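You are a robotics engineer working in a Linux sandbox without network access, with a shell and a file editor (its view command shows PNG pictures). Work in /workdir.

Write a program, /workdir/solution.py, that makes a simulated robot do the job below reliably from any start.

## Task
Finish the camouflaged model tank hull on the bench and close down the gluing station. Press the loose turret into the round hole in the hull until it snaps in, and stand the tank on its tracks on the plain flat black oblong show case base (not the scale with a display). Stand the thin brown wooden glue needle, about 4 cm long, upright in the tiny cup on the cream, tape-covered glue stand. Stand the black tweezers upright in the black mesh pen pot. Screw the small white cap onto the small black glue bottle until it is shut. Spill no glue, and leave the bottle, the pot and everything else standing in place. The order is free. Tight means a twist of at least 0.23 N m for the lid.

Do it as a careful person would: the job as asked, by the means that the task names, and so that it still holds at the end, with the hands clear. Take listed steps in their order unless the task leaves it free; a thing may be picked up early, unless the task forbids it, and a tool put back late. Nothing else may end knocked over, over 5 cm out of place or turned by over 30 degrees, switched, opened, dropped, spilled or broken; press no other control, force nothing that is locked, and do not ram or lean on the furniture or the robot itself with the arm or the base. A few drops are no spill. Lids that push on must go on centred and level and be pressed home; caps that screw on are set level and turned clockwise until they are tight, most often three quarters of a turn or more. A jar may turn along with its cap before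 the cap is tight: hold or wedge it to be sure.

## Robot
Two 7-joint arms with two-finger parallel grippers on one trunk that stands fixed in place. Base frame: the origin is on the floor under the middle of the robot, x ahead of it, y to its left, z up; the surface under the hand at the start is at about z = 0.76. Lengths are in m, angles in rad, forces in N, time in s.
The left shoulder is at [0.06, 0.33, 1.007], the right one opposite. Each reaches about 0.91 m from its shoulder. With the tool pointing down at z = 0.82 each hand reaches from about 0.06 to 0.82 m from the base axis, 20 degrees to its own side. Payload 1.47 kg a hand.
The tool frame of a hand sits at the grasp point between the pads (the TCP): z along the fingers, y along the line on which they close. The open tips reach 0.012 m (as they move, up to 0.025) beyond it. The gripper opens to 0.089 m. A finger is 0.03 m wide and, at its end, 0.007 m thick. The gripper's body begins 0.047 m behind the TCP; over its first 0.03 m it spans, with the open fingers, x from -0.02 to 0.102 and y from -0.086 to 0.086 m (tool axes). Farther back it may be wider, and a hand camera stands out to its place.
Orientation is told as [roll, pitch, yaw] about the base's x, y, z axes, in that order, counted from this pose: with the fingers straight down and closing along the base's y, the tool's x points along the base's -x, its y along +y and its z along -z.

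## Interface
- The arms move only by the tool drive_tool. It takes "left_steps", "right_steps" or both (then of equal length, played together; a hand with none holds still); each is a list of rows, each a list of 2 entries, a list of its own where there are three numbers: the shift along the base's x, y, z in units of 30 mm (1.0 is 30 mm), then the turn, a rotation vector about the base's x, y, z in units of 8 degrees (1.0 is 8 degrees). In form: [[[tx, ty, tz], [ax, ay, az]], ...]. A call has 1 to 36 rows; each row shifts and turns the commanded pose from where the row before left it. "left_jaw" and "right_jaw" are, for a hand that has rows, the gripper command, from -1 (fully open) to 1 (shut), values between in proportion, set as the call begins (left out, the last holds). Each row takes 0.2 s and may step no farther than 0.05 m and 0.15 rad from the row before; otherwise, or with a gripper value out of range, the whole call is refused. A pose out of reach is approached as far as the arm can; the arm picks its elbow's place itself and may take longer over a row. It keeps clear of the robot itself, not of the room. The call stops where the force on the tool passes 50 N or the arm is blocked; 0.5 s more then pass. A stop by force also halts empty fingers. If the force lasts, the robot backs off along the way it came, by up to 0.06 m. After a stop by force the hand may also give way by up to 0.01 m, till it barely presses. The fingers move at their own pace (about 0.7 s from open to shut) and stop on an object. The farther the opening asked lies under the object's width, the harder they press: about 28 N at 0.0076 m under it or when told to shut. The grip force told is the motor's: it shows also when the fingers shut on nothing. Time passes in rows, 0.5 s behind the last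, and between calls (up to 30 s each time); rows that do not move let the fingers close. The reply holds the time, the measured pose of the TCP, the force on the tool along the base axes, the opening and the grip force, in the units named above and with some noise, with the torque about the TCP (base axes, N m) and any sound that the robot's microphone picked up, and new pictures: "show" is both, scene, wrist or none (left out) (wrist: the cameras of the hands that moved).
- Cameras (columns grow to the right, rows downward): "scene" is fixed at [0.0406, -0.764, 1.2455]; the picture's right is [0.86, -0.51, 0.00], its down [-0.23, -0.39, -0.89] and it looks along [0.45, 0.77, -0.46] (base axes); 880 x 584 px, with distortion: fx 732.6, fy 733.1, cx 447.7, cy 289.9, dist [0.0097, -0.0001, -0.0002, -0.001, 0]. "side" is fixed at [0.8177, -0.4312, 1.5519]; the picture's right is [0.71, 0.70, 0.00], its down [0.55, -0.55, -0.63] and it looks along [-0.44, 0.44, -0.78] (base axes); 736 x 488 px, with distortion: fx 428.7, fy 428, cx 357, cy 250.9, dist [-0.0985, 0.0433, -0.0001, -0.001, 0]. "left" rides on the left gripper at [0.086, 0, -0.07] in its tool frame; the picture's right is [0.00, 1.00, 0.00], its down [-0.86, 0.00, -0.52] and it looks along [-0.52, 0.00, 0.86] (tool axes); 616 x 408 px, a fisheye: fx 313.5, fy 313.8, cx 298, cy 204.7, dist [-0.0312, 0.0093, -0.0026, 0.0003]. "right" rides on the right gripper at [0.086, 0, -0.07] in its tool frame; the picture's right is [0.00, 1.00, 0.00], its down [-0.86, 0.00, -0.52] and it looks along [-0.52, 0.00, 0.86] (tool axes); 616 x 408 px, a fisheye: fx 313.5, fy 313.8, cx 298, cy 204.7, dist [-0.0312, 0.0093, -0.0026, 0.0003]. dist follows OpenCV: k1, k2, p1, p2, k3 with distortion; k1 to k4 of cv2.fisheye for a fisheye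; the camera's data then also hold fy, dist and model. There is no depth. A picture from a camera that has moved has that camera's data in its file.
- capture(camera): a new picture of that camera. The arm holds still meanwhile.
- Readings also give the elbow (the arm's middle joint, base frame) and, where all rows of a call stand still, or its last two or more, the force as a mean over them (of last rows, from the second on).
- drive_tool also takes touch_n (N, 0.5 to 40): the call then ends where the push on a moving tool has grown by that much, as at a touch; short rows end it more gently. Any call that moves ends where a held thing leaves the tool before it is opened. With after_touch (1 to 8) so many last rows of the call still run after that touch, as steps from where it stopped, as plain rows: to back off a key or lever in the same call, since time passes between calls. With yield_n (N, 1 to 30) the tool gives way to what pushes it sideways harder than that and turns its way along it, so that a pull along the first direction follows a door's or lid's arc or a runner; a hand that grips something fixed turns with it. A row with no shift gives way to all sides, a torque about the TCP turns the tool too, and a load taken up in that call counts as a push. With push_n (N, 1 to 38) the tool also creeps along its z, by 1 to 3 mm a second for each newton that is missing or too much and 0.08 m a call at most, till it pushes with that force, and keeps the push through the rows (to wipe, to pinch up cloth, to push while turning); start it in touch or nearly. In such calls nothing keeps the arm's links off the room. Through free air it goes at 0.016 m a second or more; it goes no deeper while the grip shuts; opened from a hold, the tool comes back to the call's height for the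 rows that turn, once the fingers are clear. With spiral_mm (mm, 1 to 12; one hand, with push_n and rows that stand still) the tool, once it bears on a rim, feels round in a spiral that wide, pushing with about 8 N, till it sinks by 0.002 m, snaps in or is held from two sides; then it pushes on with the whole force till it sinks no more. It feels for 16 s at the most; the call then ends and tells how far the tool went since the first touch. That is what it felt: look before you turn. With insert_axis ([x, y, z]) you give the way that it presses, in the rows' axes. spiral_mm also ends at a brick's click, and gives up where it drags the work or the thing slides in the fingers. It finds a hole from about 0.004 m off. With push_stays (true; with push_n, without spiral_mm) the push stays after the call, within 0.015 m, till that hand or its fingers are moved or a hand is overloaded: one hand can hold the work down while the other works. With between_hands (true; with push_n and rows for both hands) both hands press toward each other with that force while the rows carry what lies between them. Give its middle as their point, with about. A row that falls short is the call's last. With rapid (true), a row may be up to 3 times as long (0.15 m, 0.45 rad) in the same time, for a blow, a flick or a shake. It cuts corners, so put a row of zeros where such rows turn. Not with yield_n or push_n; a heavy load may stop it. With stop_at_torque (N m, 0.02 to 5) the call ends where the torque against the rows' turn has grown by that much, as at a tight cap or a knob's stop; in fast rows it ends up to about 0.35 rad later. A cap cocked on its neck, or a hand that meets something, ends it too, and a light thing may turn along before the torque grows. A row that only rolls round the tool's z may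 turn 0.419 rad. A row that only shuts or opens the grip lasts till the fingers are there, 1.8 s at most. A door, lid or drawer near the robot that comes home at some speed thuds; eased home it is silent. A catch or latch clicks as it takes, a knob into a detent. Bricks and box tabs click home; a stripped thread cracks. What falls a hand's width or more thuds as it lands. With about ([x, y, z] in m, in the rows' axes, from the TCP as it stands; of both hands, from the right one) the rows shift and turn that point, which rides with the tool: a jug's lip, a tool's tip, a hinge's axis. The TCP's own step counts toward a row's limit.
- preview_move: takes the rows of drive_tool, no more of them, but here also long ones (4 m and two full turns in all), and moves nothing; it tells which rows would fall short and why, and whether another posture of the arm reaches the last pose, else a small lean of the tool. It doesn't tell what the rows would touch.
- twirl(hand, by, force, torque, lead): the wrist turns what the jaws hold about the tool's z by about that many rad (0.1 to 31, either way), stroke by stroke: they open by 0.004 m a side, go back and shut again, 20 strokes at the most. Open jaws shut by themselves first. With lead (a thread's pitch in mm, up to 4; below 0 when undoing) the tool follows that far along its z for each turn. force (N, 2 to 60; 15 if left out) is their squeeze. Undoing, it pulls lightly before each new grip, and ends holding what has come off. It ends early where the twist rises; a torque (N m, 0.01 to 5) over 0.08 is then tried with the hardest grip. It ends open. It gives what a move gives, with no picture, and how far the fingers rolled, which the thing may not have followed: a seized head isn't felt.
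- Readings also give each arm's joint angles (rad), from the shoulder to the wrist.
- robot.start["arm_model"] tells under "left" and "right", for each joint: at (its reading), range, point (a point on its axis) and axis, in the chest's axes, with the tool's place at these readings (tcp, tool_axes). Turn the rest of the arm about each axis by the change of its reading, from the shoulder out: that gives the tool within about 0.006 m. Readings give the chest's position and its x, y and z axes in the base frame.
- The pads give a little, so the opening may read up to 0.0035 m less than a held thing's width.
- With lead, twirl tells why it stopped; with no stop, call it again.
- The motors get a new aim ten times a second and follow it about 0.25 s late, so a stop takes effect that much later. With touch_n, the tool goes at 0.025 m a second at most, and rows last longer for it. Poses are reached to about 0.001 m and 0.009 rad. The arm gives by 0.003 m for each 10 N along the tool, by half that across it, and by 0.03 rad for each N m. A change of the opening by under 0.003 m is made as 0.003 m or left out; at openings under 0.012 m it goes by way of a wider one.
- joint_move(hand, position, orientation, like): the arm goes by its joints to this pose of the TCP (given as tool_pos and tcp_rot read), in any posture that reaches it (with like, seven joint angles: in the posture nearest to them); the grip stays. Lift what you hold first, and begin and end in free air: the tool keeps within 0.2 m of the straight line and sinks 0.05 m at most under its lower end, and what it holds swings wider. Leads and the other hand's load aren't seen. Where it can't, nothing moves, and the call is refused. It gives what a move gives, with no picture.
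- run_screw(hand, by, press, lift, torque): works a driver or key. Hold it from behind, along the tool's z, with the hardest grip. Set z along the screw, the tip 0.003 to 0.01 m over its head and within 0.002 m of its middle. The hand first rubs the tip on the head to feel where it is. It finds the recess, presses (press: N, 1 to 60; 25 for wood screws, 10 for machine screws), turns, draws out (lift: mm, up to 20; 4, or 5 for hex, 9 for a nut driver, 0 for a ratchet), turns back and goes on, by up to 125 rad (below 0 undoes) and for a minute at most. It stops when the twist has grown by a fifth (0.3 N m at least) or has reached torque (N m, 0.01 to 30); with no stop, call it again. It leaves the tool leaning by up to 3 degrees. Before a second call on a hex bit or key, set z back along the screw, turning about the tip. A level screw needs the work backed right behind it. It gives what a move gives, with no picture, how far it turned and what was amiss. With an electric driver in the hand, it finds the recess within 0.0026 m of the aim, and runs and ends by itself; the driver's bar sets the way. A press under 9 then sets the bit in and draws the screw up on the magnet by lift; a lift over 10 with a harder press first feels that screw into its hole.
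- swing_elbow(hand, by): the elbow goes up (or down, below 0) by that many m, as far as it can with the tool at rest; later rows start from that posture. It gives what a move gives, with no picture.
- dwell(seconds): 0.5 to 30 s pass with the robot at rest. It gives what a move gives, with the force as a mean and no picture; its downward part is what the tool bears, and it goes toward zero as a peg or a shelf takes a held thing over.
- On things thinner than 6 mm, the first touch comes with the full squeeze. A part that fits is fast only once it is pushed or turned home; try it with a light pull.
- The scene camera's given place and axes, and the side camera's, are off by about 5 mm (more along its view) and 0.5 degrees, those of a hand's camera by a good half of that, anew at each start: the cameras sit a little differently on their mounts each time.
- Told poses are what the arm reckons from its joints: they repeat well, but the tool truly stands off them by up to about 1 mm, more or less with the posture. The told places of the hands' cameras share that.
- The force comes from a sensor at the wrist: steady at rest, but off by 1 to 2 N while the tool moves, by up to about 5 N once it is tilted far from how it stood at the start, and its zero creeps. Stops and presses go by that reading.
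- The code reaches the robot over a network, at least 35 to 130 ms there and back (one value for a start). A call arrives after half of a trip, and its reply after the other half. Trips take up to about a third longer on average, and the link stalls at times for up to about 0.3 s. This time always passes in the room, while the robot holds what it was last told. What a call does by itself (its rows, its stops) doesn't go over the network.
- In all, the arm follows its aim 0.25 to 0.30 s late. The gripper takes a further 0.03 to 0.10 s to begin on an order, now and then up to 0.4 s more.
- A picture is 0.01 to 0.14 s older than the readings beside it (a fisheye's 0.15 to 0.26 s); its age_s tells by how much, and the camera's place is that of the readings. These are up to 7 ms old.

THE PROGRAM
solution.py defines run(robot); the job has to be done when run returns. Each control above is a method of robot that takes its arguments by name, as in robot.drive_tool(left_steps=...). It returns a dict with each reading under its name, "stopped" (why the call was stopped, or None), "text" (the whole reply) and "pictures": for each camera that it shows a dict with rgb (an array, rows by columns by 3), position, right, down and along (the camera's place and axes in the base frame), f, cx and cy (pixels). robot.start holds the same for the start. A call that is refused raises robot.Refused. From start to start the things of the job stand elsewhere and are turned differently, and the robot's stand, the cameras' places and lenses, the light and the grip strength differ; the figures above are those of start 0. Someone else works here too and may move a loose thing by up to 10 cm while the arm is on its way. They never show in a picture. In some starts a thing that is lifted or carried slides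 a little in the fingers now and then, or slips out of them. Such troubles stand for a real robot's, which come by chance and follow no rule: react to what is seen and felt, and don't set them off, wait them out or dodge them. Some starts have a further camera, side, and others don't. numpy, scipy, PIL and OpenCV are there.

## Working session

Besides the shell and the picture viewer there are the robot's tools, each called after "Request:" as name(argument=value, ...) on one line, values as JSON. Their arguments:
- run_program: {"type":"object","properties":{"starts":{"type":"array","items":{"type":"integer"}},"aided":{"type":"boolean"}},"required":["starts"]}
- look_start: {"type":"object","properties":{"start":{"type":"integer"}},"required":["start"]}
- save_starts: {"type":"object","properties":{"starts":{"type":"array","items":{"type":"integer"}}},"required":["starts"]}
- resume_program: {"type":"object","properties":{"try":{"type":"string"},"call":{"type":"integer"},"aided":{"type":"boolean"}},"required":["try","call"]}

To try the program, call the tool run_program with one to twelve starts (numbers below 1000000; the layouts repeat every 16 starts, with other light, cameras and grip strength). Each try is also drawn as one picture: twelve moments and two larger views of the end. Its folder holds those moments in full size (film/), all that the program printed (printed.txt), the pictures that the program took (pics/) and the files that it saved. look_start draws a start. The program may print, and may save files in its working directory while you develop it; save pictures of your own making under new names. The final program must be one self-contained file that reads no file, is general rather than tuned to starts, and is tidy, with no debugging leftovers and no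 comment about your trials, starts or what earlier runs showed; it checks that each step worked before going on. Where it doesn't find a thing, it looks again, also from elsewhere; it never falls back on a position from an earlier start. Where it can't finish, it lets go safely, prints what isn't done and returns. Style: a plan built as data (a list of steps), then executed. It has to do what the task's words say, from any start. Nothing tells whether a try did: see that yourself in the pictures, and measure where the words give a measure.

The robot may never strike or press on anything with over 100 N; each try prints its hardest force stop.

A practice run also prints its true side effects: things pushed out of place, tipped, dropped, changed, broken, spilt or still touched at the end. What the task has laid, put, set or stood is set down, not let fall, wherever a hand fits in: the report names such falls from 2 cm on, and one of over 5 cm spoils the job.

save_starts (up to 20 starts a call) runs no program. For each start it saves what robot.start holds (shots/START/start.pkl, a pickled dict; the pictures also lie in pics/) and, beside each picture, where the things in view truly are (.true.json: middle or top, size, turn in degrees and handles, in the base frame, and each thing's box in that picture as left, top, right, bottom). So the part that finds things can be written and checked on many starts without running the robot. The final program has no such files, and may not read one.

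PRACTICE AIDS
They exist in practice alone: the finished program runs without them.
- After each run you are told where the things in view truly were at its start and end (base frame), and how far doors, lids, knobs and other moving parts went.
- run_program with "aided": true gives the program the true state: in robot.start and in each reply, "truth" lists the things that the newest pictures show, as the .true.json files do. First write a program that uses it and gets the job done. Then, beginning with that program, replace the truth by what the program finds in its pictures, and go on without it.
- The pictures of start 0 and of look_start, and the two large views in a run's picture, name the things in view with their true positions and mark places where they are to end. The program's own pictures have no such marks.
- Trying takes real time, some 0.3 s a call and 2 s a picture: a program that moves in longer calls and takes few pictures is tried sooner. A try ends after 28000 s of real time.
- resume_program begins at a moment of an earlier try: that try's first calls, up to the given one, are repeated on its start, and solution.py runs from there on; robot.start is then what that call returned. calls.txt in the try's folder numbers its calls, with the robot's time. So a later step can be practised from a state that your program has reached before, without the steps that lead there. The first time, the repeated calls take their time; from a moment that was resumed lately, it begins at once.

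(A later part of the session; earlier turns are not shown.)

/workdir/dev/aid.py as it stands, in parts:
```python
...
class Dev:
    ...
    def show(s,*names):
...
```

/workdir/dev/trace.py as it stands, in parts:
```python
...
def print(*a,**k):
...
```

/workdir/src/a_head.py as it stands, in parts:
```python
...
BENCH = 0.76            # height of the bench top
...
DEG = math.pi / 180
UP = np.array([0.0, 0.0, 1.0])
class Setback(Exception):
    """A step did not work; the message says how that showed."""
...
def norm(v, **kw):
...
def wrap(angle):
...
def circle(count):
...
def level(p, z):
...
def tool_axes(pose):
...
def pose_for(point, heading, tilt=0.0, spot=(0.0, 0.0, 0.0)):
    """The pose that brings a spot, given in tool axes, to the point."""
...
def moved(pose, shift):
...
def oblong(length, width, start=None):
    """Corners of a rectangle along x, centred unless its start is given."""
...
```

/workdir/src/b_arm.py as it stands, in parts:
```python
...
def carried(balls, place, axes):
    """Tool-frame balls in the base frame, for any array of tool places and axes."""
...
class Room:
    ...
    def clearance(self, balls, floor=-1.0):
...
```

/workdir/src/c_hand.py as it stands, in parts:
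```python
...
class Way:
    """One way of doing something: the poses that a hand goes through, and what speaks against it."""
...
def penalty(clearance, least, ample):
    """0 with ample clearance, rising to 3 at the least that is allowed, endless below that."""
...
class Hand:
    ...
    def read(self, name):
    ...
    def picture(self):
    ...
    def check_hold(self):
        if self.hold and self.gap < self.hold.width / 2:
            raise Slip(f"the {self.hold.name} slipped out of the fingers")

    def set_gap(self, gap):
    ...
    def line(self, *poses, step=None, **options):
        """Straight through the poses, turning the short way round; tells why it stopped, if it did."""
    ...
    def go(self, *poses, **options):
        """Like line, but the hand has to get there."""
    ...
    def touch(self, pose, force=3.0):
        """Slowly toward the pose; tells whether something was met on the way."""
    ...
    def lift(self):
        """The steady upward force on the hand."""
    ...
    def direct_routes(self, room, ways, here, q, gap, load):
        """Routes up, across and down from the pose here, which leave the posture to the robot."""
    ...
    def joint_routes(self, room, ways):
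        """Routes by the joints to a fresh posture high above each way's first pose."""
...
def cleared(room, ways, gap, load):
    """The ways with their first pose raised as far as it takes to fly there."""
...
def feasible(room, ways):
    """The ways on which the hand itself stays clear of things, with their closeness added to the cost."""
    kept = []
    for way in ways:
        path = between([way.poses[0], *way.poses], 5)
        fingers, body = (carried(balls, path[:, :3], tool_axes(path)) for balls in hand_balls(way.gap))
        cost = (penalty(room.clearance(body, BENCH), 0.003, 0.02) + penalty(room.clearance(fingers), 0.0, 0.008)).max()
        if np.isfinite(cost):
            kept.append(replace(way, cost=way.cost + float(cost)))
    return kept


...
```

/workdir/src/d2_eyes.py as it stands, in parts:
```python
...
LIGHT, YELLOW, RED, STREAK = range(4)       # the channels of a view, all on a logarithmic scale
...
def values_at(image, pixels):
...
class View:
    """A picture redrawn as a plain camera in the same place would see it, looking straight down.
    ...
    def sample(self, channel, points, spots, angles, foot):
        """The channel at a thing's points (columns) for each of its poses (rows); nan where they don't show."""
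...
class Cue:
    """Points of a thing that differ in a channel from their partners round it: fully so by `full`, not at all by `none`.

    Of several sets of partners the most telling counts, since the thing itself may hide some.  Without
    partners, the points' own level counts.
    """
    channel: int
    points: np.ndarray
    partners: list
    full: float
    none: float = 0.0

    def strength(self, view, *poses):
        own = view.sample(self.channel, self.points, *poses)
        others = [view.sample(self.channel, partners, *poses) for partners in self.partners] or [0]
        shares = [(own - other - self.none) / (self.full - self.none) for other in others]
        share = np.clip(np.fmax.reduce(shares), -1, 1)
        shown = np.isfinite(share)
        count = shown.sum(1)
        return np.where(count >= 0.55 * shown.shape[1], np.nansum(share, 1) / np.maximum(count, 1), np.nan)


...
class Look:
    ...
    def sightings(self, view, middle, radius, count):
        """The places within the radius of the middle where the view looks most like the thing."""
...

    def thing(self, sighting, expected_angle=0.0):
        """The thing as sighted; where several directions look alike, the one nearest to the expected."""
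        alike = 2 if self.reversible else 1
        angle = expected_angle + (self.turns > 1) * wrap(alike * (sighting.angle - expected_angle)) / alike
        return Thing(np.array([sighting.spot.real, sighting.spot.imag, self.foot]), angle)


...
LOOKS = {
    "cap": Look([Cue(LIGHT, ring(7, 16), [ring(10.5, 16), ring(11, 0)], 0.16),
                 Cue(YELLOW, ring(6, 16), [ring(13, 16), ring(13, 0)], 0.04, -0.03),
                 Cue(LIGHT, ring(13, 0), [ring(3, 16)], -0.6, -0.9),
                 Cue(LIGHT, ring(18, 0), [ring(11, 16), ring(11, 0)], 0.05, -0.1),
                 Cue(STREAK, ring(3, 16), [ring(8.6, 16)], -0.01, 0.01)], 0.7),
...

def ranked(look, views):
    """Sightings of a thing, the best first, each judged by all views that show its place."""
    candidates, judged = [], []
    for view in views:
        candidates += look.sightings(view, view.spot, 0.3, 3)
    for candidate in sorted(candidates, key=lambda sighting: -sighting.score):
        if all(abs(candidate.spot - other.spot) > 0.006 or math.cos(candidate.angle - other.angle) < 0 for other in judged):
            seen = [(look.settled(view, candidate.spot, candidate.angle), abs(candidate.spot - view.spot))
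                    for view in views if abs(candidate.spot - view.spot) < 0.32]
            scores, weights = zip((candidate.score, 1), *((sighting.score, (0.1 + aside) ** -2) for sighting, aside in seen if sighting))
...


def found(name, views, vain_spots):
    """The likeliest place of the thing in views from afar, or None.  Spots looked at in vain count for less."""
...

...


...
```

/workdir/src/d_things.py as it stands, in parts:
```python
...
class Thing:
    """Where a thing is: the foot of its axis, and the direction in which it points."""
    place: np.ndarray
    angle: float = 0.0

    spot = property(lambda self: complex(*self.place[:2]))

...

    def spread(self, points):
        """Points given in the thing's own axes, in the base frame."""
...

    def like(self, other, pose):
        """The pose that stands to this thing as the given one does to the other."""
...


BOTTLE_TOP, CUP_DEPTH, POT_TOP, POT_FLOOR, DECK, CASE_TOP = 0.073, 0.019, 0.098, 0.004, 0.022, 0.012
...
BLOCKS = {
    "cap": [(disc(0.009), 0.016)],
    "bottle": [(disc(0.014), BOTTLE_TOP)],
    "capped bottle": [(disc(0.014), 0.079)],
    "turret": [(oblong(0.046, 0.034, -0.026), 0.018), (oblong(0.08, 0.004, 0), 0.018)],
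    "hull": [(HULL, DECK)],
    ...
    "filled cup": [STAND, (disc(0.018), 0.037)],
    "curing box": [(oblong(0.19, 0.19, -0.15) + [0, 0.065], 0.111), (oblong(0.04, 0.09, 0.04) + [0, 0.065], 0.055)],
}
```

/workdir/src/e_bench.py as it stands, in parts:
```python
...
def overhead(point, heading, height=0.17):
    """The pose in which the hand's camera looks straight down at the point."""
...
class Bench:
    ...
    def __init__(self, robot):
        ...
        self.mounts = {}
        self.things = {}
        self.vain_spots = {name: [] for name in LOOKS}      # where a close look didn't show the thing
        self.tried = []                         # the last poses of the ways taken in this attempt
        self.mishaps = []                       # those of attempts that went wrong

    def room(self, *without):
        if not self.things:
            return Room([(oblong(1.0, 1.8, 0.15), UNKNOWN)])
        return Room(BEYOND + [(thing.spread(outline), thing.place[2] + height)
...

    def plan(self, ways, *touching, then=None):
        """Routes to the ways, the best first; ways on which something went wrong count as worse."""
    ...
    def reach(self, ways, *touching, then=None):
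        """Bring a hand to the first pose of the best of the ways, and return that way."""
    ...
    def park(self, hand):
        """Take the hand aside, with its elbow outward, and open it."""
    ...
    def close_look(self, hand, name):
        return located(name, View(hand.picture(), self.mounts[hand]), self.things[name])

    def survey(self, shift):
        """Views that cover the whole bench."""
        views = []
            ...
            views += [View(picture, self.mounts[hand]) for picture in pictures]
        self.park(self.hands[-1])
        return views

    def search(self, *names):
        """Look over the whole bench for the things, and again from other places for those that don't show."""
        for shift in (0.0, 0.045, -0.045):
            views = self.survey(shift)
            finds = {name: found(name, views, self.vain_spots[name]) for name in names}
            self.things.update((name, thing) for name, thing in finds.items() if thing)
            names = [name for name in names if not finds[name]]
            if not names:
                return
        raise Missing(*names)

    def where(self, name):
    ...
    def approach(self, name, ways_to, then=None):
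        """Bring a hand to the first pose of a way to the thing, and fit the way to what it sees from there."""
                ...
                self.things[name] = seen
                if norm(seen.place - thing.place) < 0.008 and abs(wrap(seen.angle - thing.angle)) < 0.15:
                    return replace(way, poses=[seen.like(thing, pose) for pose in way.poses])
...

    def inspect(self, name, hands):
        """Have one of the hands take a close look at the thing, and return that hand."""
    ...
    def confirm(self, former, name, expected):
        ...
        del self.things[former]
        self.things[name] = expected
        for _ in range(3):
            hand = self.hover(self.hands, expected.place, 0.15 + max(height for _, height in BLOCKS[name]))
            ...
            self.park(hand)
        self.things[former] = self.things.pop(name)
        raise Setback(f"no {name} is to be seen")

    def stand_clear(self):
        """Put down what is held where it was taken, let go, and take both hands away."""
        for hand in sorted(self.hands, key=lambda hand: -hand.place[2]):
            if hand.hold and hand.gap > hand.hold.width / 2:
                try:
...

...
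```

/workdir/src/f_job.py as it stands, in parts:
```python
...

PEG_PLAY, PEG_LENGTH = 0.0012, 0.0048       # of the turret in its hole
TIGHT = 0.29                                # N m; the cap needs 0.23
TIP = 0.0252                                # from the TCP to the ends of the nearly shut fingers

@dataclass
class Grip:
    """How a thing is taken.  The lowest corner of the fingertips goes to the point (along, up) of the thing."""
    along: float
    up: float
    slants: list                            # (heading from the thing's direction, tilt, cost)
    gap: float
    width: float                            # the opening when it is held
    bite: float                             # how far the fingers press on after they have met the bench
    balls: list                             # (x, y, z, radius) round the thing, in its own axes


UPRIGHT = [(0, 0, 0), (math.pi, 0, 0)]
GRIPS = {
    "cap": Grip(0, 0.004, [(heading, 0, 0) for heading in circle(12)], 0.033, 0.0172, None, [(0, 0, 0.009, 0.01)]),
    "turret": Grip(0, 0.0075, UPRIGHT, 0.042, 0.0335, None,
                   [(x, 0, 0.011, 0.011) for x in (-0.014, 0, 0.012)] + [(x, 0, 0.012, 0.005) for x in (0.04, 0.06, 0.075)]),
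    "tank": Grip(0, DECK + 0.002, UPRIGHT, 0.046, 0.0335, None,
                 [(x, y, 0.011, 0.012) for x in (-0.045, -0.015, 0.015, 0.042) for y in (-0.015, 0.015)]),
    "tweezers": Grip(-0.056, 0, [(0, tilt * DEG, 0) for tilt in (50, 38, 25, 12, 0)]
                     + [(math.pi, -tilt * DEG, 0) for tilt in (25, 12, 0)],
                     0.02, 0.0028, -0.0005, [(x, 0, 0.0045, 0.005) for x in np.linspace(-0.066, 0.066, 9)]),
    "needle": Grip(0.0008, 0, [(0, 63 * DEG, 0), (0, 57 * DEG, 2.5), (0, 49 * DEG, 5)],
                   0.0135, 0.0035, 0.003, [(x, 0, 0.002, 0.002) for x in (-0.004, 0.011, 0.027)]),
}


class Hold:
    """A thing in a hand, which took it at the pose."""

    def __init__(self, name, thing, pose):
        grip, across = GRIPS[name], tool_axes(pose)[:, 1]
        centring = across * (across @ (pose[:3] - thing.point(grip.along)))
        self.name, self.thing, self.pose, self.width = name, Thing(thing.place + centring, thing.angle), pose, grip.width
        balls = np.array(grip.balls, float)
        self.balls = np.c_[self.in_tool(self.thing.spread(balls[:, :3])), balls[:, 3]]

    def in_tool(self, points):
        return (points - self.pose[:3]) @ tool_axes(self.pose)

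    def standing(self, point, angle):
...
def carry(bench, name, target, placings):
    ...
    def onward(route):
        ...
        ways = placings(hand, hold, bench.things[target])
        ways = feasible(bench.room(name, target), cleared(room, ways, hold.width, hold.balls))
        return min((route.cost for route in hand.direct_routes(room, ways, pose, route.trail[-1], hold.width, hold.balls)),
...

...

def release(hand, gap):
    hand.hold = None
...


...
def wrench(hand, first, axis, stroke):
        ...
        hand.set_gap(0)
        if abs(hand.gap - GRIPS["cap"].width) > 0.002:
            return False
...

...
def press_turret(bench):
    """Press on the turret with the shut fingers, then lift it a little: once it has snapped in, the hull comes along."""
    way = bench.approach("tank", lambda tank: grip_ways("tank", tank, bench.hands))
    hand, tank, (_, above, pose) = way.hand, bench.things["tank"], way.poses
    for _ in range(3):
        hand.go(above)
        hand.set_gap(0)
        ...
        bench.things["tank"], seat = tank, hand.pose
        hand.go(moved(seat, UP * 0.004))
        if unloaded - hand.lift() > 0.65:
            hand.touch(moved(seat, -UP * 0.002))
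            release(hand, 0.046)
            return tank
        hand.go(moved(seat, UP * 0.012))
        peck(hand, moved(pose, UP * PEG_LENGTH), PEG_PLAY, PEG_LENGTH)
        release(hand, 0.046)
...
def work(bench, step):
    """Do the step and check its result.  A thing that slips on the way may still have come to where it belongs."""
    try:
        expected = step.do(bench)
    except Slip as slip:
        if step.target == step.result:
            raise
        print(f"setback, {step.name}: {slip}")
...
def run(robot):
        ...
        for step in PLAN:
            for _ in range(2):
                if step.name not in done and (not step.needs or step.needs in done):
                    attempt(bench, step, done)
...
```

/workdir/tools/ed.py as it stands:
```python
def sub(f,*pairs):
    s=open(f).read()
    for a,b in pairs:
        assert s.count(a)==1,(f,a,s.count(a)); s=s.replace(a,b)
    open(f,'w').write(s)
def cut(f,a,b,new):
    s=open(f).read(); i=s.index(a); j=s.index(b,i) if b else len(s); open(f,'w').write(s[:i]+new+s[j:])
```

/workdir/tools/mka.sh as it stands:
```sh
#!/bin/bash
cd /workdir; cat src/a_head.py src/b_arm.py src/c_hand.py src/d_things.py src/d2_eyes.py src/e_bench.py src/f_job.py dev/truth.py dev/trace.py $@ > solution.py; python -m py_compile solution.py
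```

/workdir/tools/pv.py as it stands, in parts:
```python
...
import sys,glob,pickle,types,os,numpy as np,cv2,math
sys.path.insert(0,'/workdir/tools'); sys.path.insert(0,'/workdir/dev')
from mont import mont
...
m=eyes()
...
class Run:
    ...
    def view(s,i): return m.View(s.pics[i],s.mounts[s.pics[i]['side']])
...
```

View /workdir/runs/045_start31/film.png

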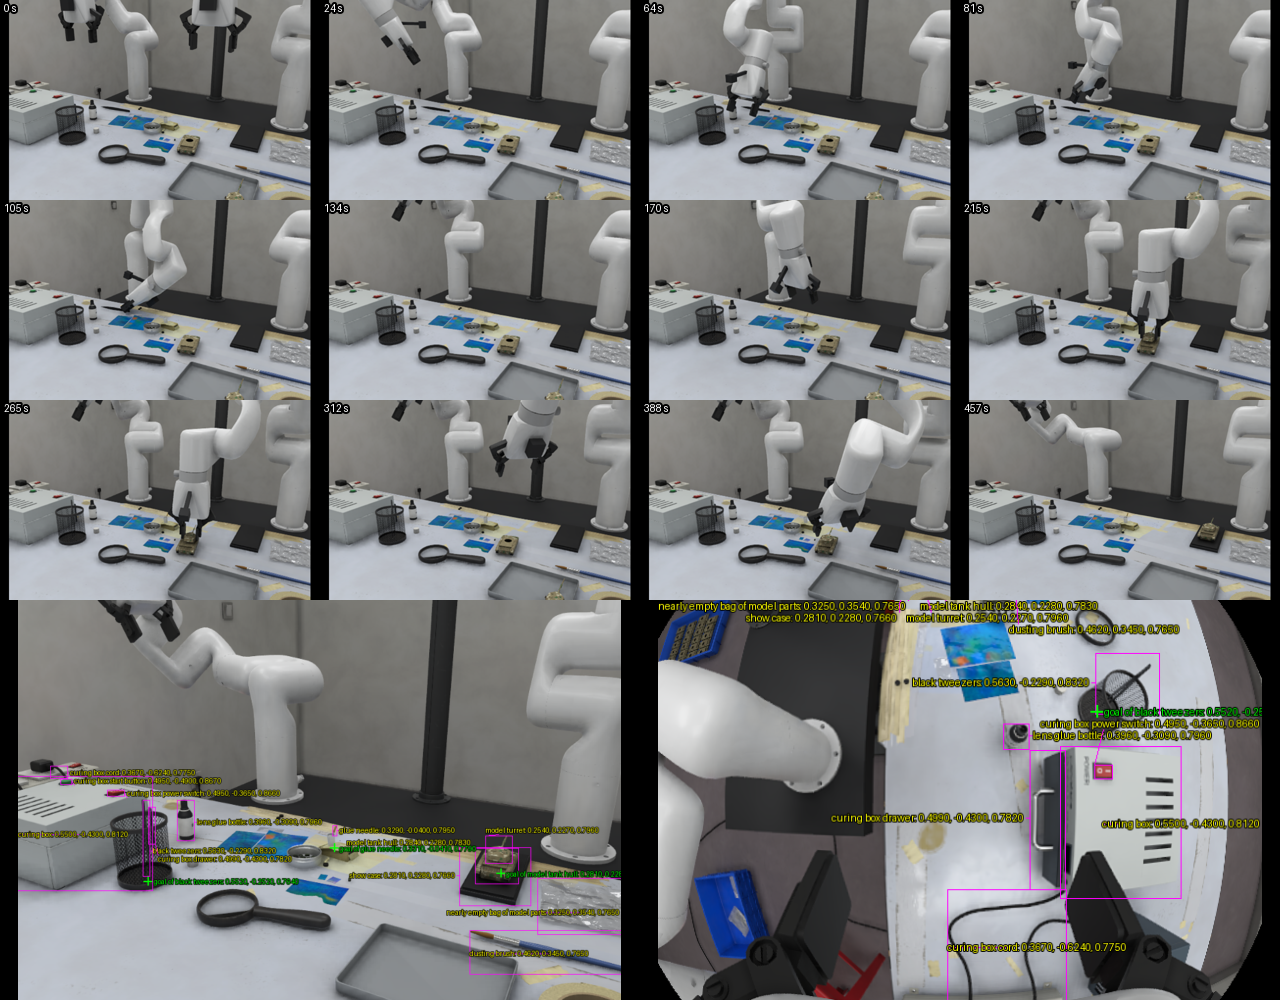

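```bash
cd /workdir && cp -r src /tmp/src_before_recovery && cat > /tmp/bare.py <<'EOF'
import sys; sys.path.insert(0,'/workdir/tools')
from pv import *
from scipy import ndimage
def bare(views):
    x,y=np.mgrid[0.1:0.8:0.002,-0.6:0.6:0.002]
    spots=(x+1j*y).ravel(); E=[];L=[]
    for v in views:
        light=v.sample(m.LIGHT,np.zeros((1,3)),spots,np.zeros(1),m.BENCH).reshape(x.shape)
        e=np.hypot(*np.gradient(cv2.GaussianBlur(light,None,0.8)))
        e[abs(x+1j*y-v.spot)>0.22]=np.nan
        E.append(e); L.append(np.where(np.isnan(e),np.nan,light))
    e=np.fmin.reduce(E); e2=np.nanmedian(E,0)
    return e2,np.nanmedian(L,0)
rows=[]
for p in sys.argv[1:]:
    r=Run('runs/'+p.replace('s','_start')); V=[r.view(i) for i in range(r.n)]
    e,l=bare(V); print(p,np.nanpercentile(e,[10,25,50,75,90]).round(4))
    lab,n=ndimage.label(ndimage.binary_erosion(e<0.02)); big=lab==np.bincount(lab[lab>0]).argmax()
    d=ndimage.distance_transform_edt(big)*2
    a=np.nan_to_num(np.exp(l)-12).clip(0,255).astype(np.uint8); b=np.dstack([a,a,a]); c=b.copy(); c[~big]//=3; c[~big,2]+=80; c[d>25,1]=255; c[d>40,0]=0
    rows.append(np.hstack([b[::-1,::-1],c[::-1,::-1]]))
cv2.imwrite('view/bare.png',np.vstack(rows))
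EOF
export OMP_NUM_THREADS=1; python /tmp/bare.py 045s31 045s30 042s25 2>&1 | grep -v Warn
```

```text
  e=np.fmin.reduce(E); e2=np.nanmedian(E,0)
  return e2,np.nanmedian(L,0)
045s31 [0.0023 0.004  0.0086 0.0278 0.0864]
045s30 [0.002  0.0036 0.0079 0.0288 0.0908]
042s25 [0.0024 0.0041 0.0095 0.0317 0.0932]
```

View /workdir/view/bare.png

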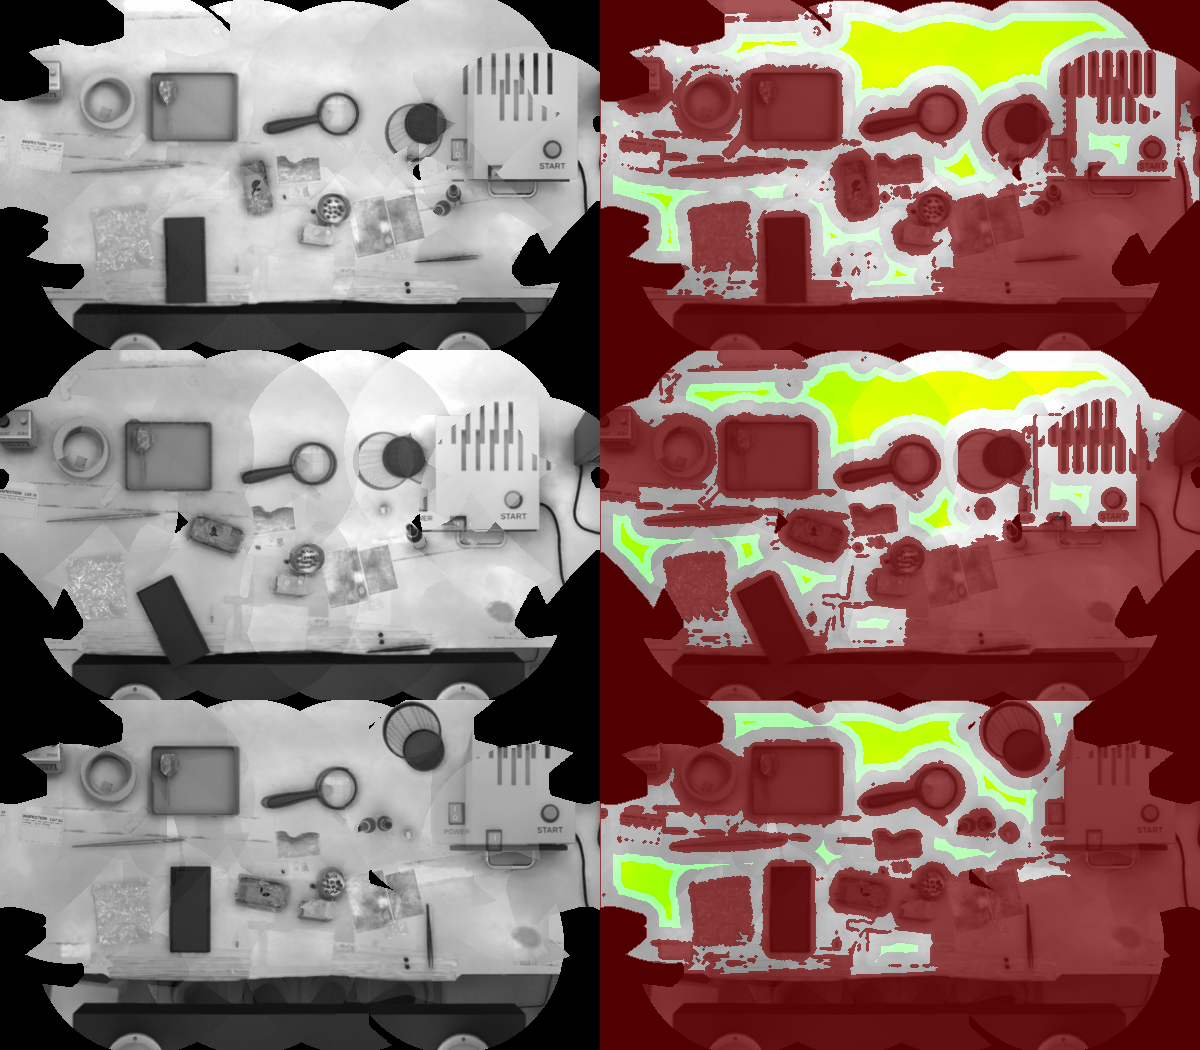

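```bash
cd /workdir && python - <<'EOF'
s=open('/tmp/bare.py').read()
s=s.replace("lab,n=ndimage.label(ndimage.binary_erosion(e<0.02)); big=lab==np.bincount(lab[lab>0]).argmax()","big=(e<0.04)&(l>np.nanmedian(l)-0.3)")
s=s.replace(">0.22]",">0.25]")
open('/tmp/bare.py','w').write(s)
EOF
export OMP_NUM_THREADS=1; python /tmp/bare.py 045s31 044s20 042s25 2>&1 | grep -v "Warn\|nanmedian"
```

```text
045s31 [0.0023 0.0039 0.0083 0.0269 0.0832]
044s20 [0.0026 0.0044 0.0096 0.0306 0.0898]
042s25 [0.0024 0.0041 0.0095 0.0316 0.0934]
```

View /workdir/view/bare.png

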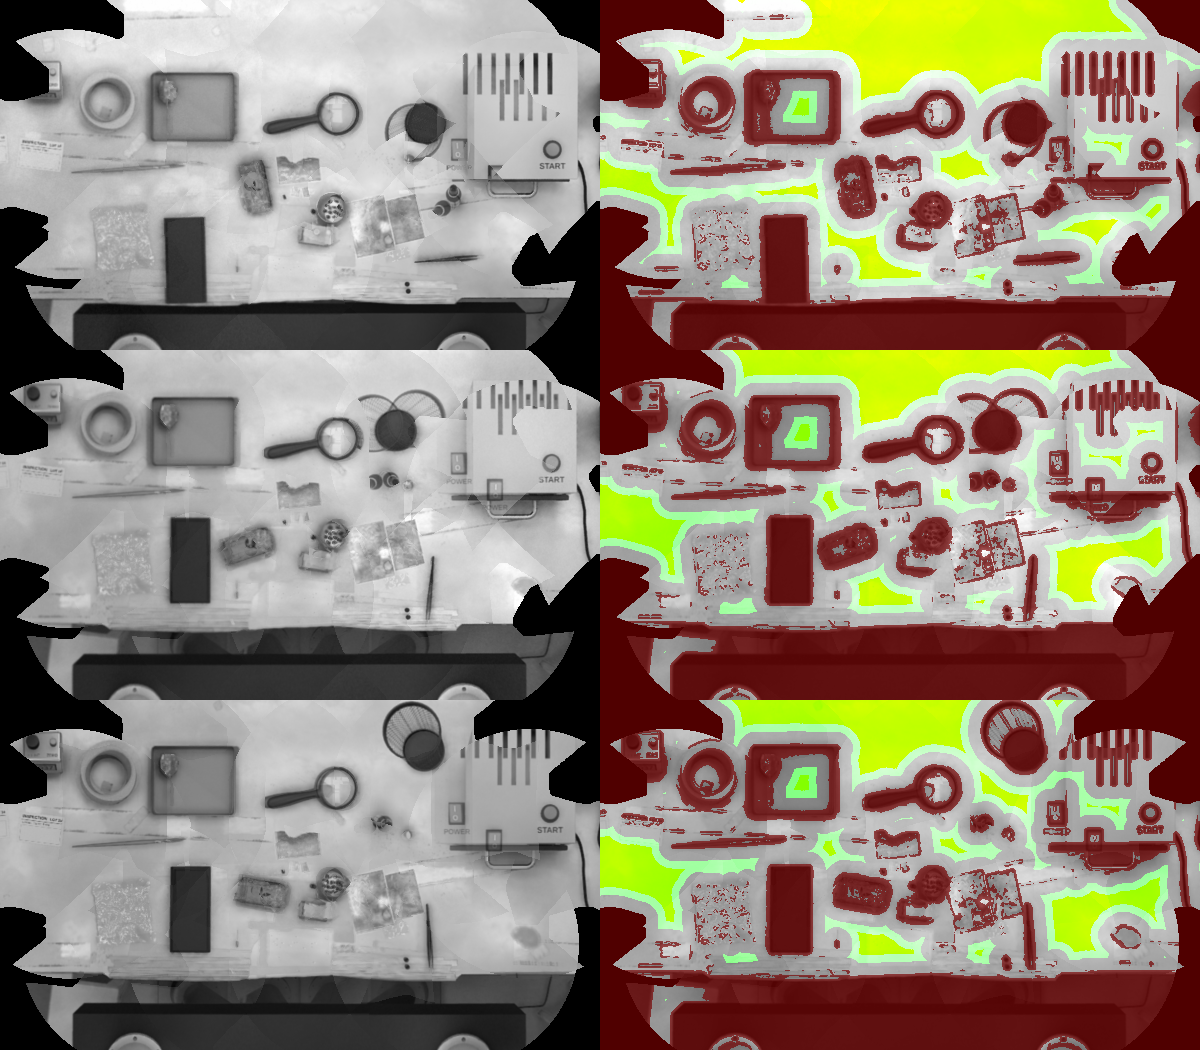

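```bash
cd /workdir && python - <<'EOF'
import sys; sys.path.insert(0,'tools')
from ed import *
# ---- motion
sub('src/c_hand.py',
('''    gap: float
    cost: float = 0.0

''','''    gap: float
    cost: float = 0.0
    grip: "Grip" = None                     # by which it takes something
    groping: float = math.inf               # what it costs if there is something in the way of the fingers

'''),
('''        cost = (penalty(room.clearance(body, BENCH), 0.003, 0.02) + penalty(room.clearance(fingers), 0.0, 0.008)).max()
''','''        cost = (penalty(room.clearance(body, BENCH), 0.003, 0.02)
                + np.minimum(penalty(room.clearance(fingers), 0.0, 0.008), way.groping)).max()
'''),
('''        if self.hold and self.gap < self.hold.width / 2:''','''        if self.hold and self.gap < self.hold.grip.width / 2:'''),
)
# ---- things
sub('src/d_things.py',
('''    """Where a thing is: the foot of its axis, and the direction in which it points."""
    place: np.ndarray
    angle: float = 0.0
''','''    """Where a thing is: the foot of its axis, the direction in which it points, and which of its looks it has."""
    place: np.ndarray
    angle: float = 0.0
    form: str = None
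'''),
('''    "curing box": [(oblong(0.19, 0.19, -0.15) + [0, 0.065], 0.111), (oblong(0.04, 0.09, 0.04) + [0, 0.065], 0.055)],
}
''','''    "curing box": [(oblong(0.19, 0.19, -0.15) + [0, 0.065], 0.111), (oblong(0.04, 0.09, 0.04) + [0, 0.065], 0.055)],
}

# Balls (x, y, z, radius; in the thing's own axes) round the things that are carried.
BALLS = {
    "cap": np.array([(0, 0, 0.009, 0.01)]),
    "turret": np.array([(x, 0, 0.011, 0.011) for x in (-0.014, 0, 0.012)] + [(x, 0, 0.012, 0.005) for x in (0.04, 0.06, 0.075)]),
    "tank": np.array([(x, y, 0.011, 0.012) for x in (-0.045, -0.015, 0.015, 0.042) for y in (-0.015, 0.015)]),
    "tweezers": np.array([(x, 0, 0.0045, 0.005) for x in np.linspace(-0.066, 0.066, 9)]),
    "needle": np.array([(x, 0, 0.002, 0.002) for x in (-0.004, 0.011, 0.027)]),
}
'''))
# ---- eyes
sub('src/d2_eyes.py',
('''    partners, the points' own level counts.
    """''','''    partners, the points' own level counts.  If either way will do, so does the opposite difference.
    """'''),
('''    none: float = 0.0

    def strength(self, view, *poses):
        own = view.sample(self.channel, self.points, *poses)
        others = [view.sample(self.channel, partners, *poses) for partners in self.partners] or [0]
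        shares = [(own - other - self.none) / (self.full - self.none) for other in others]
        share = np.clip(np.fmax.reduce(shares), -1, 1)
''','''    none: float = 0.0
    either_way: bool = False

    def strength(self, view, *poses):
        own = view.sample(self.channel, self.points, *poses)
        steps = np.array([own - view.sample(self.channel, partners, *poses) for partners in self.partners] or [own])
        if self.either_way:
            steps = np.copysign(steps, self.full)
        share = np.clip(np.fmax.reduce((steps - self.none) / (self.full - self.none)), -1, 1)
'''),
('''    def thing(self, sighting, expected_angle=0.0):''','''    def thing(self, sighting, form, expected_angle=0.0):'''),
('''        return Thing(np.array([sighting.spot.real, sighting.spot.imag, self.foot]), angle)''',
 '''        return Thing(np.array([sighting.spot.real, sighting.spot.imag, self.foot]), angle, form)'''))
cut('src/d2_eyes.py','def found(',None,'''def found(forms, views, room, vain_spots):
    """The likeliest place of a thing in views from afar, or None.

    It can't lie inside what stands in the room, and spots that were looked at in vain count for less.
    """
    def worth(candidate):
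        form, sighting = candidate
        free = room.clearance(np.array([[sighting.spot.real, sighting.spot.imag, BENCH + 0.05, 0]])) > 0
        return free * sighting.score / LOOKS[form].sure * 0.7 ** sum(abs(sighting.spot - spot) < 0.015 for spot in vain_spots)

    best = max(((form, sighting) for form in forms for sighting in ranked(LOOKS[form], views)), key=worth, default=None)
    return LOOKS[best[0]].thing(best[1], best[0]) if best and worth(best) > 0.5 else None


def located(forms, view, expected):
    """The thing near its expected place, in the first of the forms that a view from close by shows; or None."""
    for form in forms:
        look = LOOKS[form]
        for best in look.sightings(view, expected.spot, 0.03, 3)[:1]:
            if best.score > look.sure:
                return look.thing(best, form, expected.angle)
    return None


def bareness(views):
    """A function that tells how far round points on the bench the views show nothing but its plain, light top."""
    cell, corner = 0.002, np.array([0.1, -0.6])
    spots = (np.mgrid[:350, :600].transpose(1, 2, 0) * cell + corner) @ [1, 1j]
    lights = np.array([view.sample(LIGHT, np.zeros((1, 3)), spots.ravel(), np.zeros(1), BENCH).reshape(spots.shape) for view in views])
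    lights[[abs(spots - view.spot) > 0.25 for view in views]] = np.nan
    edges = np.hypot(*np.gradient(ndimage.gaussian_filter(lights, (0, 0.8, 0.8)), axis=(1, 2)))
    plain = (edges < 0.04) & (lights > np.nanmedian(lights) - 0.3)
    distances = cell * ndimage.distance_transform_edt(np.pad(2 * plain.sum(0) > np.isfinite(edges).sum(0), 1))[1:-1, 1:-1]
    return lambda points: values_at(distances.T, (points[..., :2] - corner) / cell)
''')
sub('src/d2_eyes.py',('''

def ranked(look, views):''','''
# The forms in which a thing may lie once it has been handled; a look that others can pass for comes after them.
FORMS = {}


def ranked(look, views):'''))
# ---- bench
sub('src/e_bench.py',
('''        self.things = {}
        self.vain_spots = {name: [] for name in LOOKS}      # where a close look didn't show the thing
''','''        self.views = []                         # of the last survey
        self.things = {}
        self.forms = {name: [name] for name in BLOCKS}      # in which each thing is looked for
        self.vain_spots = {name: [] for name in BLOCKS}     # where a close look didn't show it
'''),
('''        if not self.things:
''','''        if not self.views:
'''),
('''located(name, View(hand.picture()''','''located(self.forms[name], View(hand.picture()'''),
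('''        """Views that cover the whole bench."""''','''        """Take views that cover the whole bench."""'''),
('''        self.park(self.hands[-1])
        return views
''','''        self.park(self.hands[-1])
        self.views = views
'''),
('''            views = self.survey(shift)
            finds = {name: found(name, views, self.vain_spots[name]) for name in names}
            self.things.update((name, thing) for name, thing in finds.items() if thing)
            names = [name for name in names if not finds[name]]
            if not names:
                return
''','''            self.survey(shift)
            names = [name for name in names if not self.spot(name)]
            if not names:
                return
'''),
('''    def search(self, *names):''','''    def spot(self, name):
        thing = found(self.forms[name], self.views, self.room(name), self.vain_spots[name])
        if thing:
            self.things[name] = thing
        return thing

    def search(self, *names):'''),
('''                if norm(seen.place - thing.place) < 0.008 and abs(wrap(seen.angle - thing.angle)) < 0.15:''',
 '''                if seen.form == thing.form and norm(seen.place - thing.place) < 0.008 and abs(wrap(seen.angle - thing.angle)) < 0.15:'''),
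('''hand.gap > hand.hold.width / 2''','''hand.gap > hand.hold.grip.width / 2'''),
('''        self.things[name] = expected
''','''        self.things[name] = replace(expected, form=name)
'''),
('''        self.things[former] = self.things.pop(name)
''','''        self.things[former] = replace(self.things.pop(name), form=former)
'''),
)
# ---- job
cut('src/f_job.py','@dataclass\nclass Grip:','def release(','''@dataclass
class Grip:
    """How a thing is taken.  The lowest corner of the fingertips goes to the point (along, up) of the thing."""
    along: float
    up: float
    slants: list                            # (heading from the thing's direction, tilt, cost)
    gap: float
    width: float                            # the opening when it is held
    bite: float = None                      # if the fingers feel for the bench: how far they press on after that
    pitch: float = 0.0                      # by how much the thing is tipped toward the heading before it is put down
    groping: float = math.inf


def spare(along, width, bite, headings=(0, math.pi), up=0.0):
    """A grip that feels its way down, whatever lies under the thing or beside it."""
    slants = [(heading, tilt * DEG, 4 + abs(tilt) / 30) for heading in headings for tilt in (0, 15, -15, 35, -35)]
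    return Grip(along, up, slants, width + 0.008, width, bite, groping=5)


def tipping(along, width, headings, pitch=90 * DEG):
    """A grip from the side, by which the thing can be tipped over."""
    return Grip(along, 0.002, [(heading, 66 * DEG, 0) for heading in headings], width + 0.012, width, pitch=pitch)


UPRIGHT = [(0, 0, 0), (math.pi, 0, 0)]
BY_THE_TAIL = [(0, tilt * DEG, 0) for tilt in (50, 38, 25, 12, 0)] + [(math.pi, -tilt * DEG, 0) for tilt in (25, 12, 0)]

# For each form, the grip by which the thing is taken for its job.
GRIPS = {
    "cap": [Grip(0, 0.004, [(heading, 0, 0) for heading in circle(12)], 0.033, CAP_WIDTH)],
    "turret": [Grip(0, 0.0075, UPRIGHT, 0.042, TURRET_WIDTH)],
    "tank": [Grip(0, DECK + 0.002, UPRIGHT, 0.046, TURRET_WIDTH)],
    "tweezers": [Grip(-0.056, 0, BY_THE_TAIL, 0.02, 0.0028, -0.0005)],
    "flat tweezers": [Grip(-0.056, 0, BY_THE_TAIL, 0.02, 0.0082, 0.001)],
    "needle": [Grip(0.0008, 0, [(0, 63 * DEG, 0), (0, 57 * DEG, 2.5), (0, 49 * DEG, 5)], 0.0135, 0.0035, 0.003)],
}

# And those by which it is laid out afresh if that won't do.
TURRET_SPARES = [spare(-0.004, TURRET_WIDTH, -0.004, up=-0.004), spare(0.055, 0.003, -0.002, up=-0.004)]
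SPARE_GRIPS = {
    "cap": [spare(0, CAP_WIDTH, -0.003, circle(12))],
    "lying cap": [tipping(-0.005, CAP_WIDTH, [0]), spare(0, CAP_WIDTH, -0.002)],
    "upturned cap": [tipping(0, CAP_WIDTH, circle(12)), spare(0, CAP_WIDTH, -0.003, circle(12))],
    "turret": TURRET_SPARES,
    "turret on the hull": TURRET_SPARES,
    "upturned turret": [tipping(-0.002, TURRET_WIDTH, [math.pi], 108 * DEG), *TURRET_SPARES],
    "tank": [spare(0, TURRET_WIDTH, None, up=DECK + 0.002)],
    "tweezers": [spare(along, 0.0028, -0.0005) for along in (-0.035, -0.01, 0.015)],
    "flat tweezers": [spare(along, 0.0082, 0.001) for along in (-0.035, -0.015, 0.005)],
    "needle": [spare(0, 0.0035, 0.001)],
}


class Hold:
    """A thing in a hand, which took it by the grip at the pose."""

    def __init__(self, name, thing, grip, pose):
        across = tool_axes(pose)[:, 1]
        self.thing = replace(thing, place=thing.place + across * (across @ (pose[:3] - thing.point(grip.along))))
        self.name, self.grip, self.pose = name, grip, pose
        self.balls = np.c_[self.in_tool(self.thing.spread(BALLS[name][:, :3])), BALLS[name][:, 3]]

    def in_tool(self, points):
        return (points - self.pose[:3]) @ tool_axes(self.pose)

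    def standing(self, point, angle):
        """The pose in which the thing's foot is at the point, turned to the angle."""
        return Thing(point, angle).like(self.thing, self.pose)

    def on_end(self, along, up, point, heading, lean=0.0):
        """The pose in which the thing stands on its point (along, up), its top leaning back from the heading."""
        side = np.sign(math.cos(self.pose[3] - self.thing.angle))
        tilt = self.pose[4] - side * math.pi / 2 + lean
        return pose_for(point, heading, tilt, self.in_tool(self.thing.point(along, up)))

    def laid(self, point, angle):
        """The pose in which the thing, turned to the angle and tipped by the grip's pitch, comes down at the point."""
        pose = pose_for(point, self.standing(point, angle)[3], self.pose[4] - self.grip.pitch, self.in_tool(self.thing.place))
        balls = carried(self.balls, pose[:3], tool_axes(pose))
        return moved(pose, UP * (point[2] - min(balls[:, 2] - balls[:, 3])))

    def left_at(self, pose):
        """The thing as it will lie on the bench if it is let go at the pose."""
        foot = pose[:3] + tool_axes(pose) @ self.in_tool(self.thing.place)
        return Thing(level(foot, BENCH), pose[3] + (0 if self.grip.pitch else self.thing.angle - self.pose[3]), self.thing.form)


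def pinching(point, heading, tilt):
    """The pose that brings the lowest corner of the fingertips to the point."""
    return pose_for(point, heading, tilt, (-0.0148 * np.sign(tilt), 0, TIP))


def grip_ways(grips, thing, hands):
    ways = []
    for grip in grips.get(thing.form, []):
        for turned, tilt, cost in grip.slants:
            pose = pinching(thing.point(grip.along, grip.up), thing.angle + turned, tilt)
            poses = [overhead(thing.place, pose[3]), moved(pose, UP * 0.035), pose]
            ways += [Way(hand, poses, grip.gap, cost, grip, grip.groping) for hand in hands]
    return ways


def take(bench, name, way):
    """From the way's first pose, go down to the thing, which may lie on top of something, and shut the fingers."""
    hand, grip, (_, above, pose) = way.hand, way.grip, way.poses
    bench.forms[name] = FORMS.get(name, [name])
    hand.set_gap(way.gap)
    hand.go(above)
    hand.touch(pose if grip.bite is None else moved(pose, -UP * 0.004), 2.5)
    higher = max(hand.place[2] - pose[2] - 0.0015, 0)
    if higher > 0.027:
        raise Setback(f"the hand met something on its way down to the {name}")
    if grip.bite:
        hand.line(moved(hand.pose, -UP * grip.bite))
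    hand.set_gap(0)
    if not 0.5 < hand.gap / grip.width < 1.5:
        raise Setback(f"the fingers shut to {hand.gap:.4f} m, which is not the {name}")
    thing = bench.things.pop(name)
    hand.hold = Hold(name, replace(thing, place=thing.point(0, higher)), grip, hand.pose)


def fetch(bench, name, grips, placings, target=None):
    """Take the thing by a grip that suits one of the placings, after a look at their target; return the hand."""
    def onward(route):
        hand, pose, grip = route.way.hand, route.way.poses[-1], route.way.grip
        hold, room = Hold(name, bench.things[name], grip, pose), bench.room(name)
        ways = feasible(bench.room(name, target), cleared(room, placings(hand, hold), grip.width, hold.balls))
        routes = hand.direct_routes(room, ways, pose, route.trail[-1], grip.width, hold.balls)
        return min((route.cost for route in routes), default=20.0 if ways else math.inf)

    hands = bench.hands
    if target:
        hands = [bench.plan(grip_ways(grips, bench.things[name], hands), name, then=onward)[0].way.hand]
        bench.inspect(target, hands)
    way = bench.approach(name, lambda thing: grip_ways(grips, thing, hands), then=onward)
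    take(bench, name, way)
    return way.hand


def handy_places(bench, name):
    """Bare places near the thing at which it would be easy to take, with what speaks against each."""
    thing, room, bare = bench.things[name], bench.room(name), bareness(bench.views)
    grips = {thing.form: (GRIPS.get(thing.form) or SPARE_GRIPS[thing.form])[:1]}
    points = np.mgrid[0.2:0.7:0.01, -0.5:0.5:0.01, :1].reshape(3, -1).T + UP * BENCH
    costs = 10 * norm(points - thing.place) + penalty(np.minimum(bare(points), room.clearance(np.c_[points, 0 * points[:, 0]][:, None])), 0.025, 0.06)
    places = []
    for _ in range(6):
        point, cost = points[costs.argmin()], costs.min()
        costs[norm(points - point) < 0.06] = np.inf
        for there in (Thing(point, thing.angle + turned, thing.form) for turned in circle(8)):
            cramped = penalty(min(bare(there.spread(BALLS[name][:, :3])) - BALLS[name][:, 3]), 0.002, 0.02)
            routes = [route for hand in bench.hands if np.isfinite(cost + cramped)
                      for route in hand.joint_routes(room, feasible(room, grip_ways(grips, there, [hand])))]
            if routes:
                places.append((cost + cramped + min(route.cost for route in routes), there))
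    return sorted(places, key=lambda place: place[0])[:16]


def lay_out(bench, name):
    """Move a thing that is hard to take as it lies to a handy place, tipping it over if it has to be."""
    def placings(hand, hold):
        poses = [(hold.laid(there.place, there.angle), cost) for cost, there in places]
        return [Way(hand, [moved(pose, UP * 0.03), pose], hold.grip.gap, cost) for pose, cost in poses]

    places = handy_places(bench, name)
    hand = fetch(bench, name, SPARE_GRIPS, placings)
    way = bench.reach(placings(hand, hand.hold))
    if not hand.touch(moved(way.poses[1], -UP * 0.015), 2):
        raise Setback(f"there was nothing under the {name}")
    bench.things[name] = hand.hold.left_at(hand.pose)
    release(hand, way.gap)


def carry(bench, name, target, placings):
    """Take the thing to the first pose of one of the placings at the target, and return that way."""
    def at_target(hand, hold):
        return placings(hand, hold, bench.things[target])

    bench.where(target)
    bench.park(bench.inspect(name, bench.hands))
    try:
        hand = fetch(bench, name, GRIPS, at_target, target)
    except Missing:
        raise
    except Setback as setback:
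        bench.mishaps += bench.tried[-1:]
        bench.stand_clear()
        lay_out(bench, name)
        raise Setback(f"{setback}, so the {name} has been laid out afresh") from None
    return bench.reach(at_target(hand, hand.hold), target)


''')
s=open('src/f_job.py').read()
s=s.replace('hold.width','hold.grip.width').replace('GRIPS["cap"].width','CAP_WIDTH').replace('grip_ways("tank", tank, bench.hands)','grip_ways(GRIPS, tank, bench.hands)')
open('src/f_job.py','w').write(s)
sub('src/f_job.py',
('''PEG_PLAY, PEG''','''CAP_WIDTH, TURRET_WIDTH = 0.0172, 0.0335
PEG_PLAY, PEG'''),
('''        hand.go(moved(seat, UP * 0.004))
        if unloaded - hand.lift() > 0.65:
            hand.touch(moved(seat, -UP * 0.002))
            release(hand, 0.046)
            return tank
        hand.go(moved(seat, UP * 0.012))
''','''        hand.go(moved(seat, UP * 0.01))
        if unloaded - hand.lift() > 0.65:
            hand.touch(moved(seat, -UP * 0.002))
            release(hand, 0.046)
            return tank
'''),
('''    """Do the step and check its result.  A thing that slips on the way may still have come to where it belongs."""''',
 '''    """Do the step and check its result.

    A thing that slips on the way may still have come to where it belongs; only with the turret, that doesn't show.
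    """'''),
('''        if step.target == step.result:
            raise''','''        if step.result == "tank":
            raise'''),
('''            for _ in range(2):
                if step.name''','''            for _ in range(3):
                if step.name'''))
EOF
grep -n "hold.width\|\.balls" src/*.py | head -30; cat tools/fake2.py | head -80
```

```text
src/c_hand.py:86:    load = property(lambda self: self.hold.balls if self.hold else NO_LOAD)
src/c_hand.py:186:        balls = self.balls(trails, gap)
src/c_hand.py:192:        cost += crowding(balls, self.other.balls())
src/f_job.py:69:        self.balls = np.c_[self.in_tool(self.thing.spread(BALLS[name][:, :3])), BALLS[name][:, 3]]
src/f_job.py:87:        balls = carried(self.balls, pose[:3], tool_axes(pose))
src/f_job.py:135:        ways = feasible(bench.room(name, target), cleared(room, placings(hand, hold), grip.width, hold.balls))
src/f_job.py:136:        routes = hand.direct_routes(room, ways, pose, route.trail[-1], grip.width, hold.balls)
src/f_job.py:287:        holder = route.way.hand.balls(route.trail[-1], 0.027)
src/f_job.py:294:                          np.array([hand.balls(route.trail[::4], 0.028) for route in routes]))
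"""kinematic dry run of the aided program"""
import sys,os,time,pickle,glob,json,numpy as np
sys.path.insert(0,'/workdir/tools')
from lib import sol
from fake import Fake
def run(start):
    m=sol(); f=Fake(m.__dict__,start,verbose=False); T={t['name']+('' if 'centre' in t else '^'):t for t in f.start['truth']}
    cup=np.array(T['glue cup^']['top'])
    T.setdefault('lid',dict(name='lid',centre=list(cup+[0.149,-0.179,-0.011]),yaw=0,tilt=0,foot_top_z=[0.76,0.776]))
    T.setdefault('model turret',dict(name='model turret',centre=list(cup+[0.254,0.308,-0.006]),yaw=-89,tilt=0,foot_top_z=[0.764,0.782]))
    T.setdefault('curing box',dict(name='curing box',centre=list(cup+[0.219,-0.389,0.033]),yaw=-89,tilt=0))
    f.capture=lambda camera:{'pictures':{camera:{}},'truth':list(T.values())}
    d0=f.drive_tool; W={0.033:0.0172,0.042:0.0335,0.046:0.0335,0.02:0.002,0.0135:0.0035,0.04:0.0265,0.028:0.0172}
    def drive(**k):
        old=dict(f.gap); r=d0(**k)
        for h in('left','right'):
            if k.get(h+'_jaw')==1: f.gap[h]=r[h+'_finger_gap']=W.get(round(old[h],4),0)
        if "touch_n" in k: r["stopped"]="touch"
        if 'push_n' in k: r['heard']='snap'
        return r
    f.drive_tool=drive
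    c=[0]
    def twist(h,a): c[0]+=1; return 0.3*(c[0]%3!=1)
    m.twist=twist; m.SHOOT=False
    m.Mount=lambda p:None; m.View=lambda p,q:None
    m.found=lambda n,v,x:m.true_ref(T,n)
    m.located=lambda n,v,e:e
    def peck(hand,pose,play,depth,home=None): hand.go(pose); hand.touch(m.moved(pose,-m.UP*(depth+0.005)))
    m.peck=peck
    def lift(h): return -1.2 if h.hold else 0
    m.Hand.lift=lift
    os.makedirs('/tmp/fk',exist_ok=True); cwd=os.getcwd(); os.chdir('/tmp/fk'); t=time.process_time()
    try: m.run(f)
    finally: os.chdir(cwd)
    print('START',start,'cpu %.0f'%(time.process_time()-t),'calls',f.calls,'jmoves',len(f.log),'time %.0f'%f.t)
for s in sys.argv[1:]: run(int(s))Traceback (most recent call last):
  File "<stdin>", line 356, in <module>
  File "/workdir/tools/ed.py", line 4, in sub
    assert s.count(a)==1,(f,a,s.count(a)); s=s.replace(a,b)
           ^^^^^^^^^^^^^
AssertionError: ('src/f_job.py', 'PEG_PLAY, PEG', 3)
```

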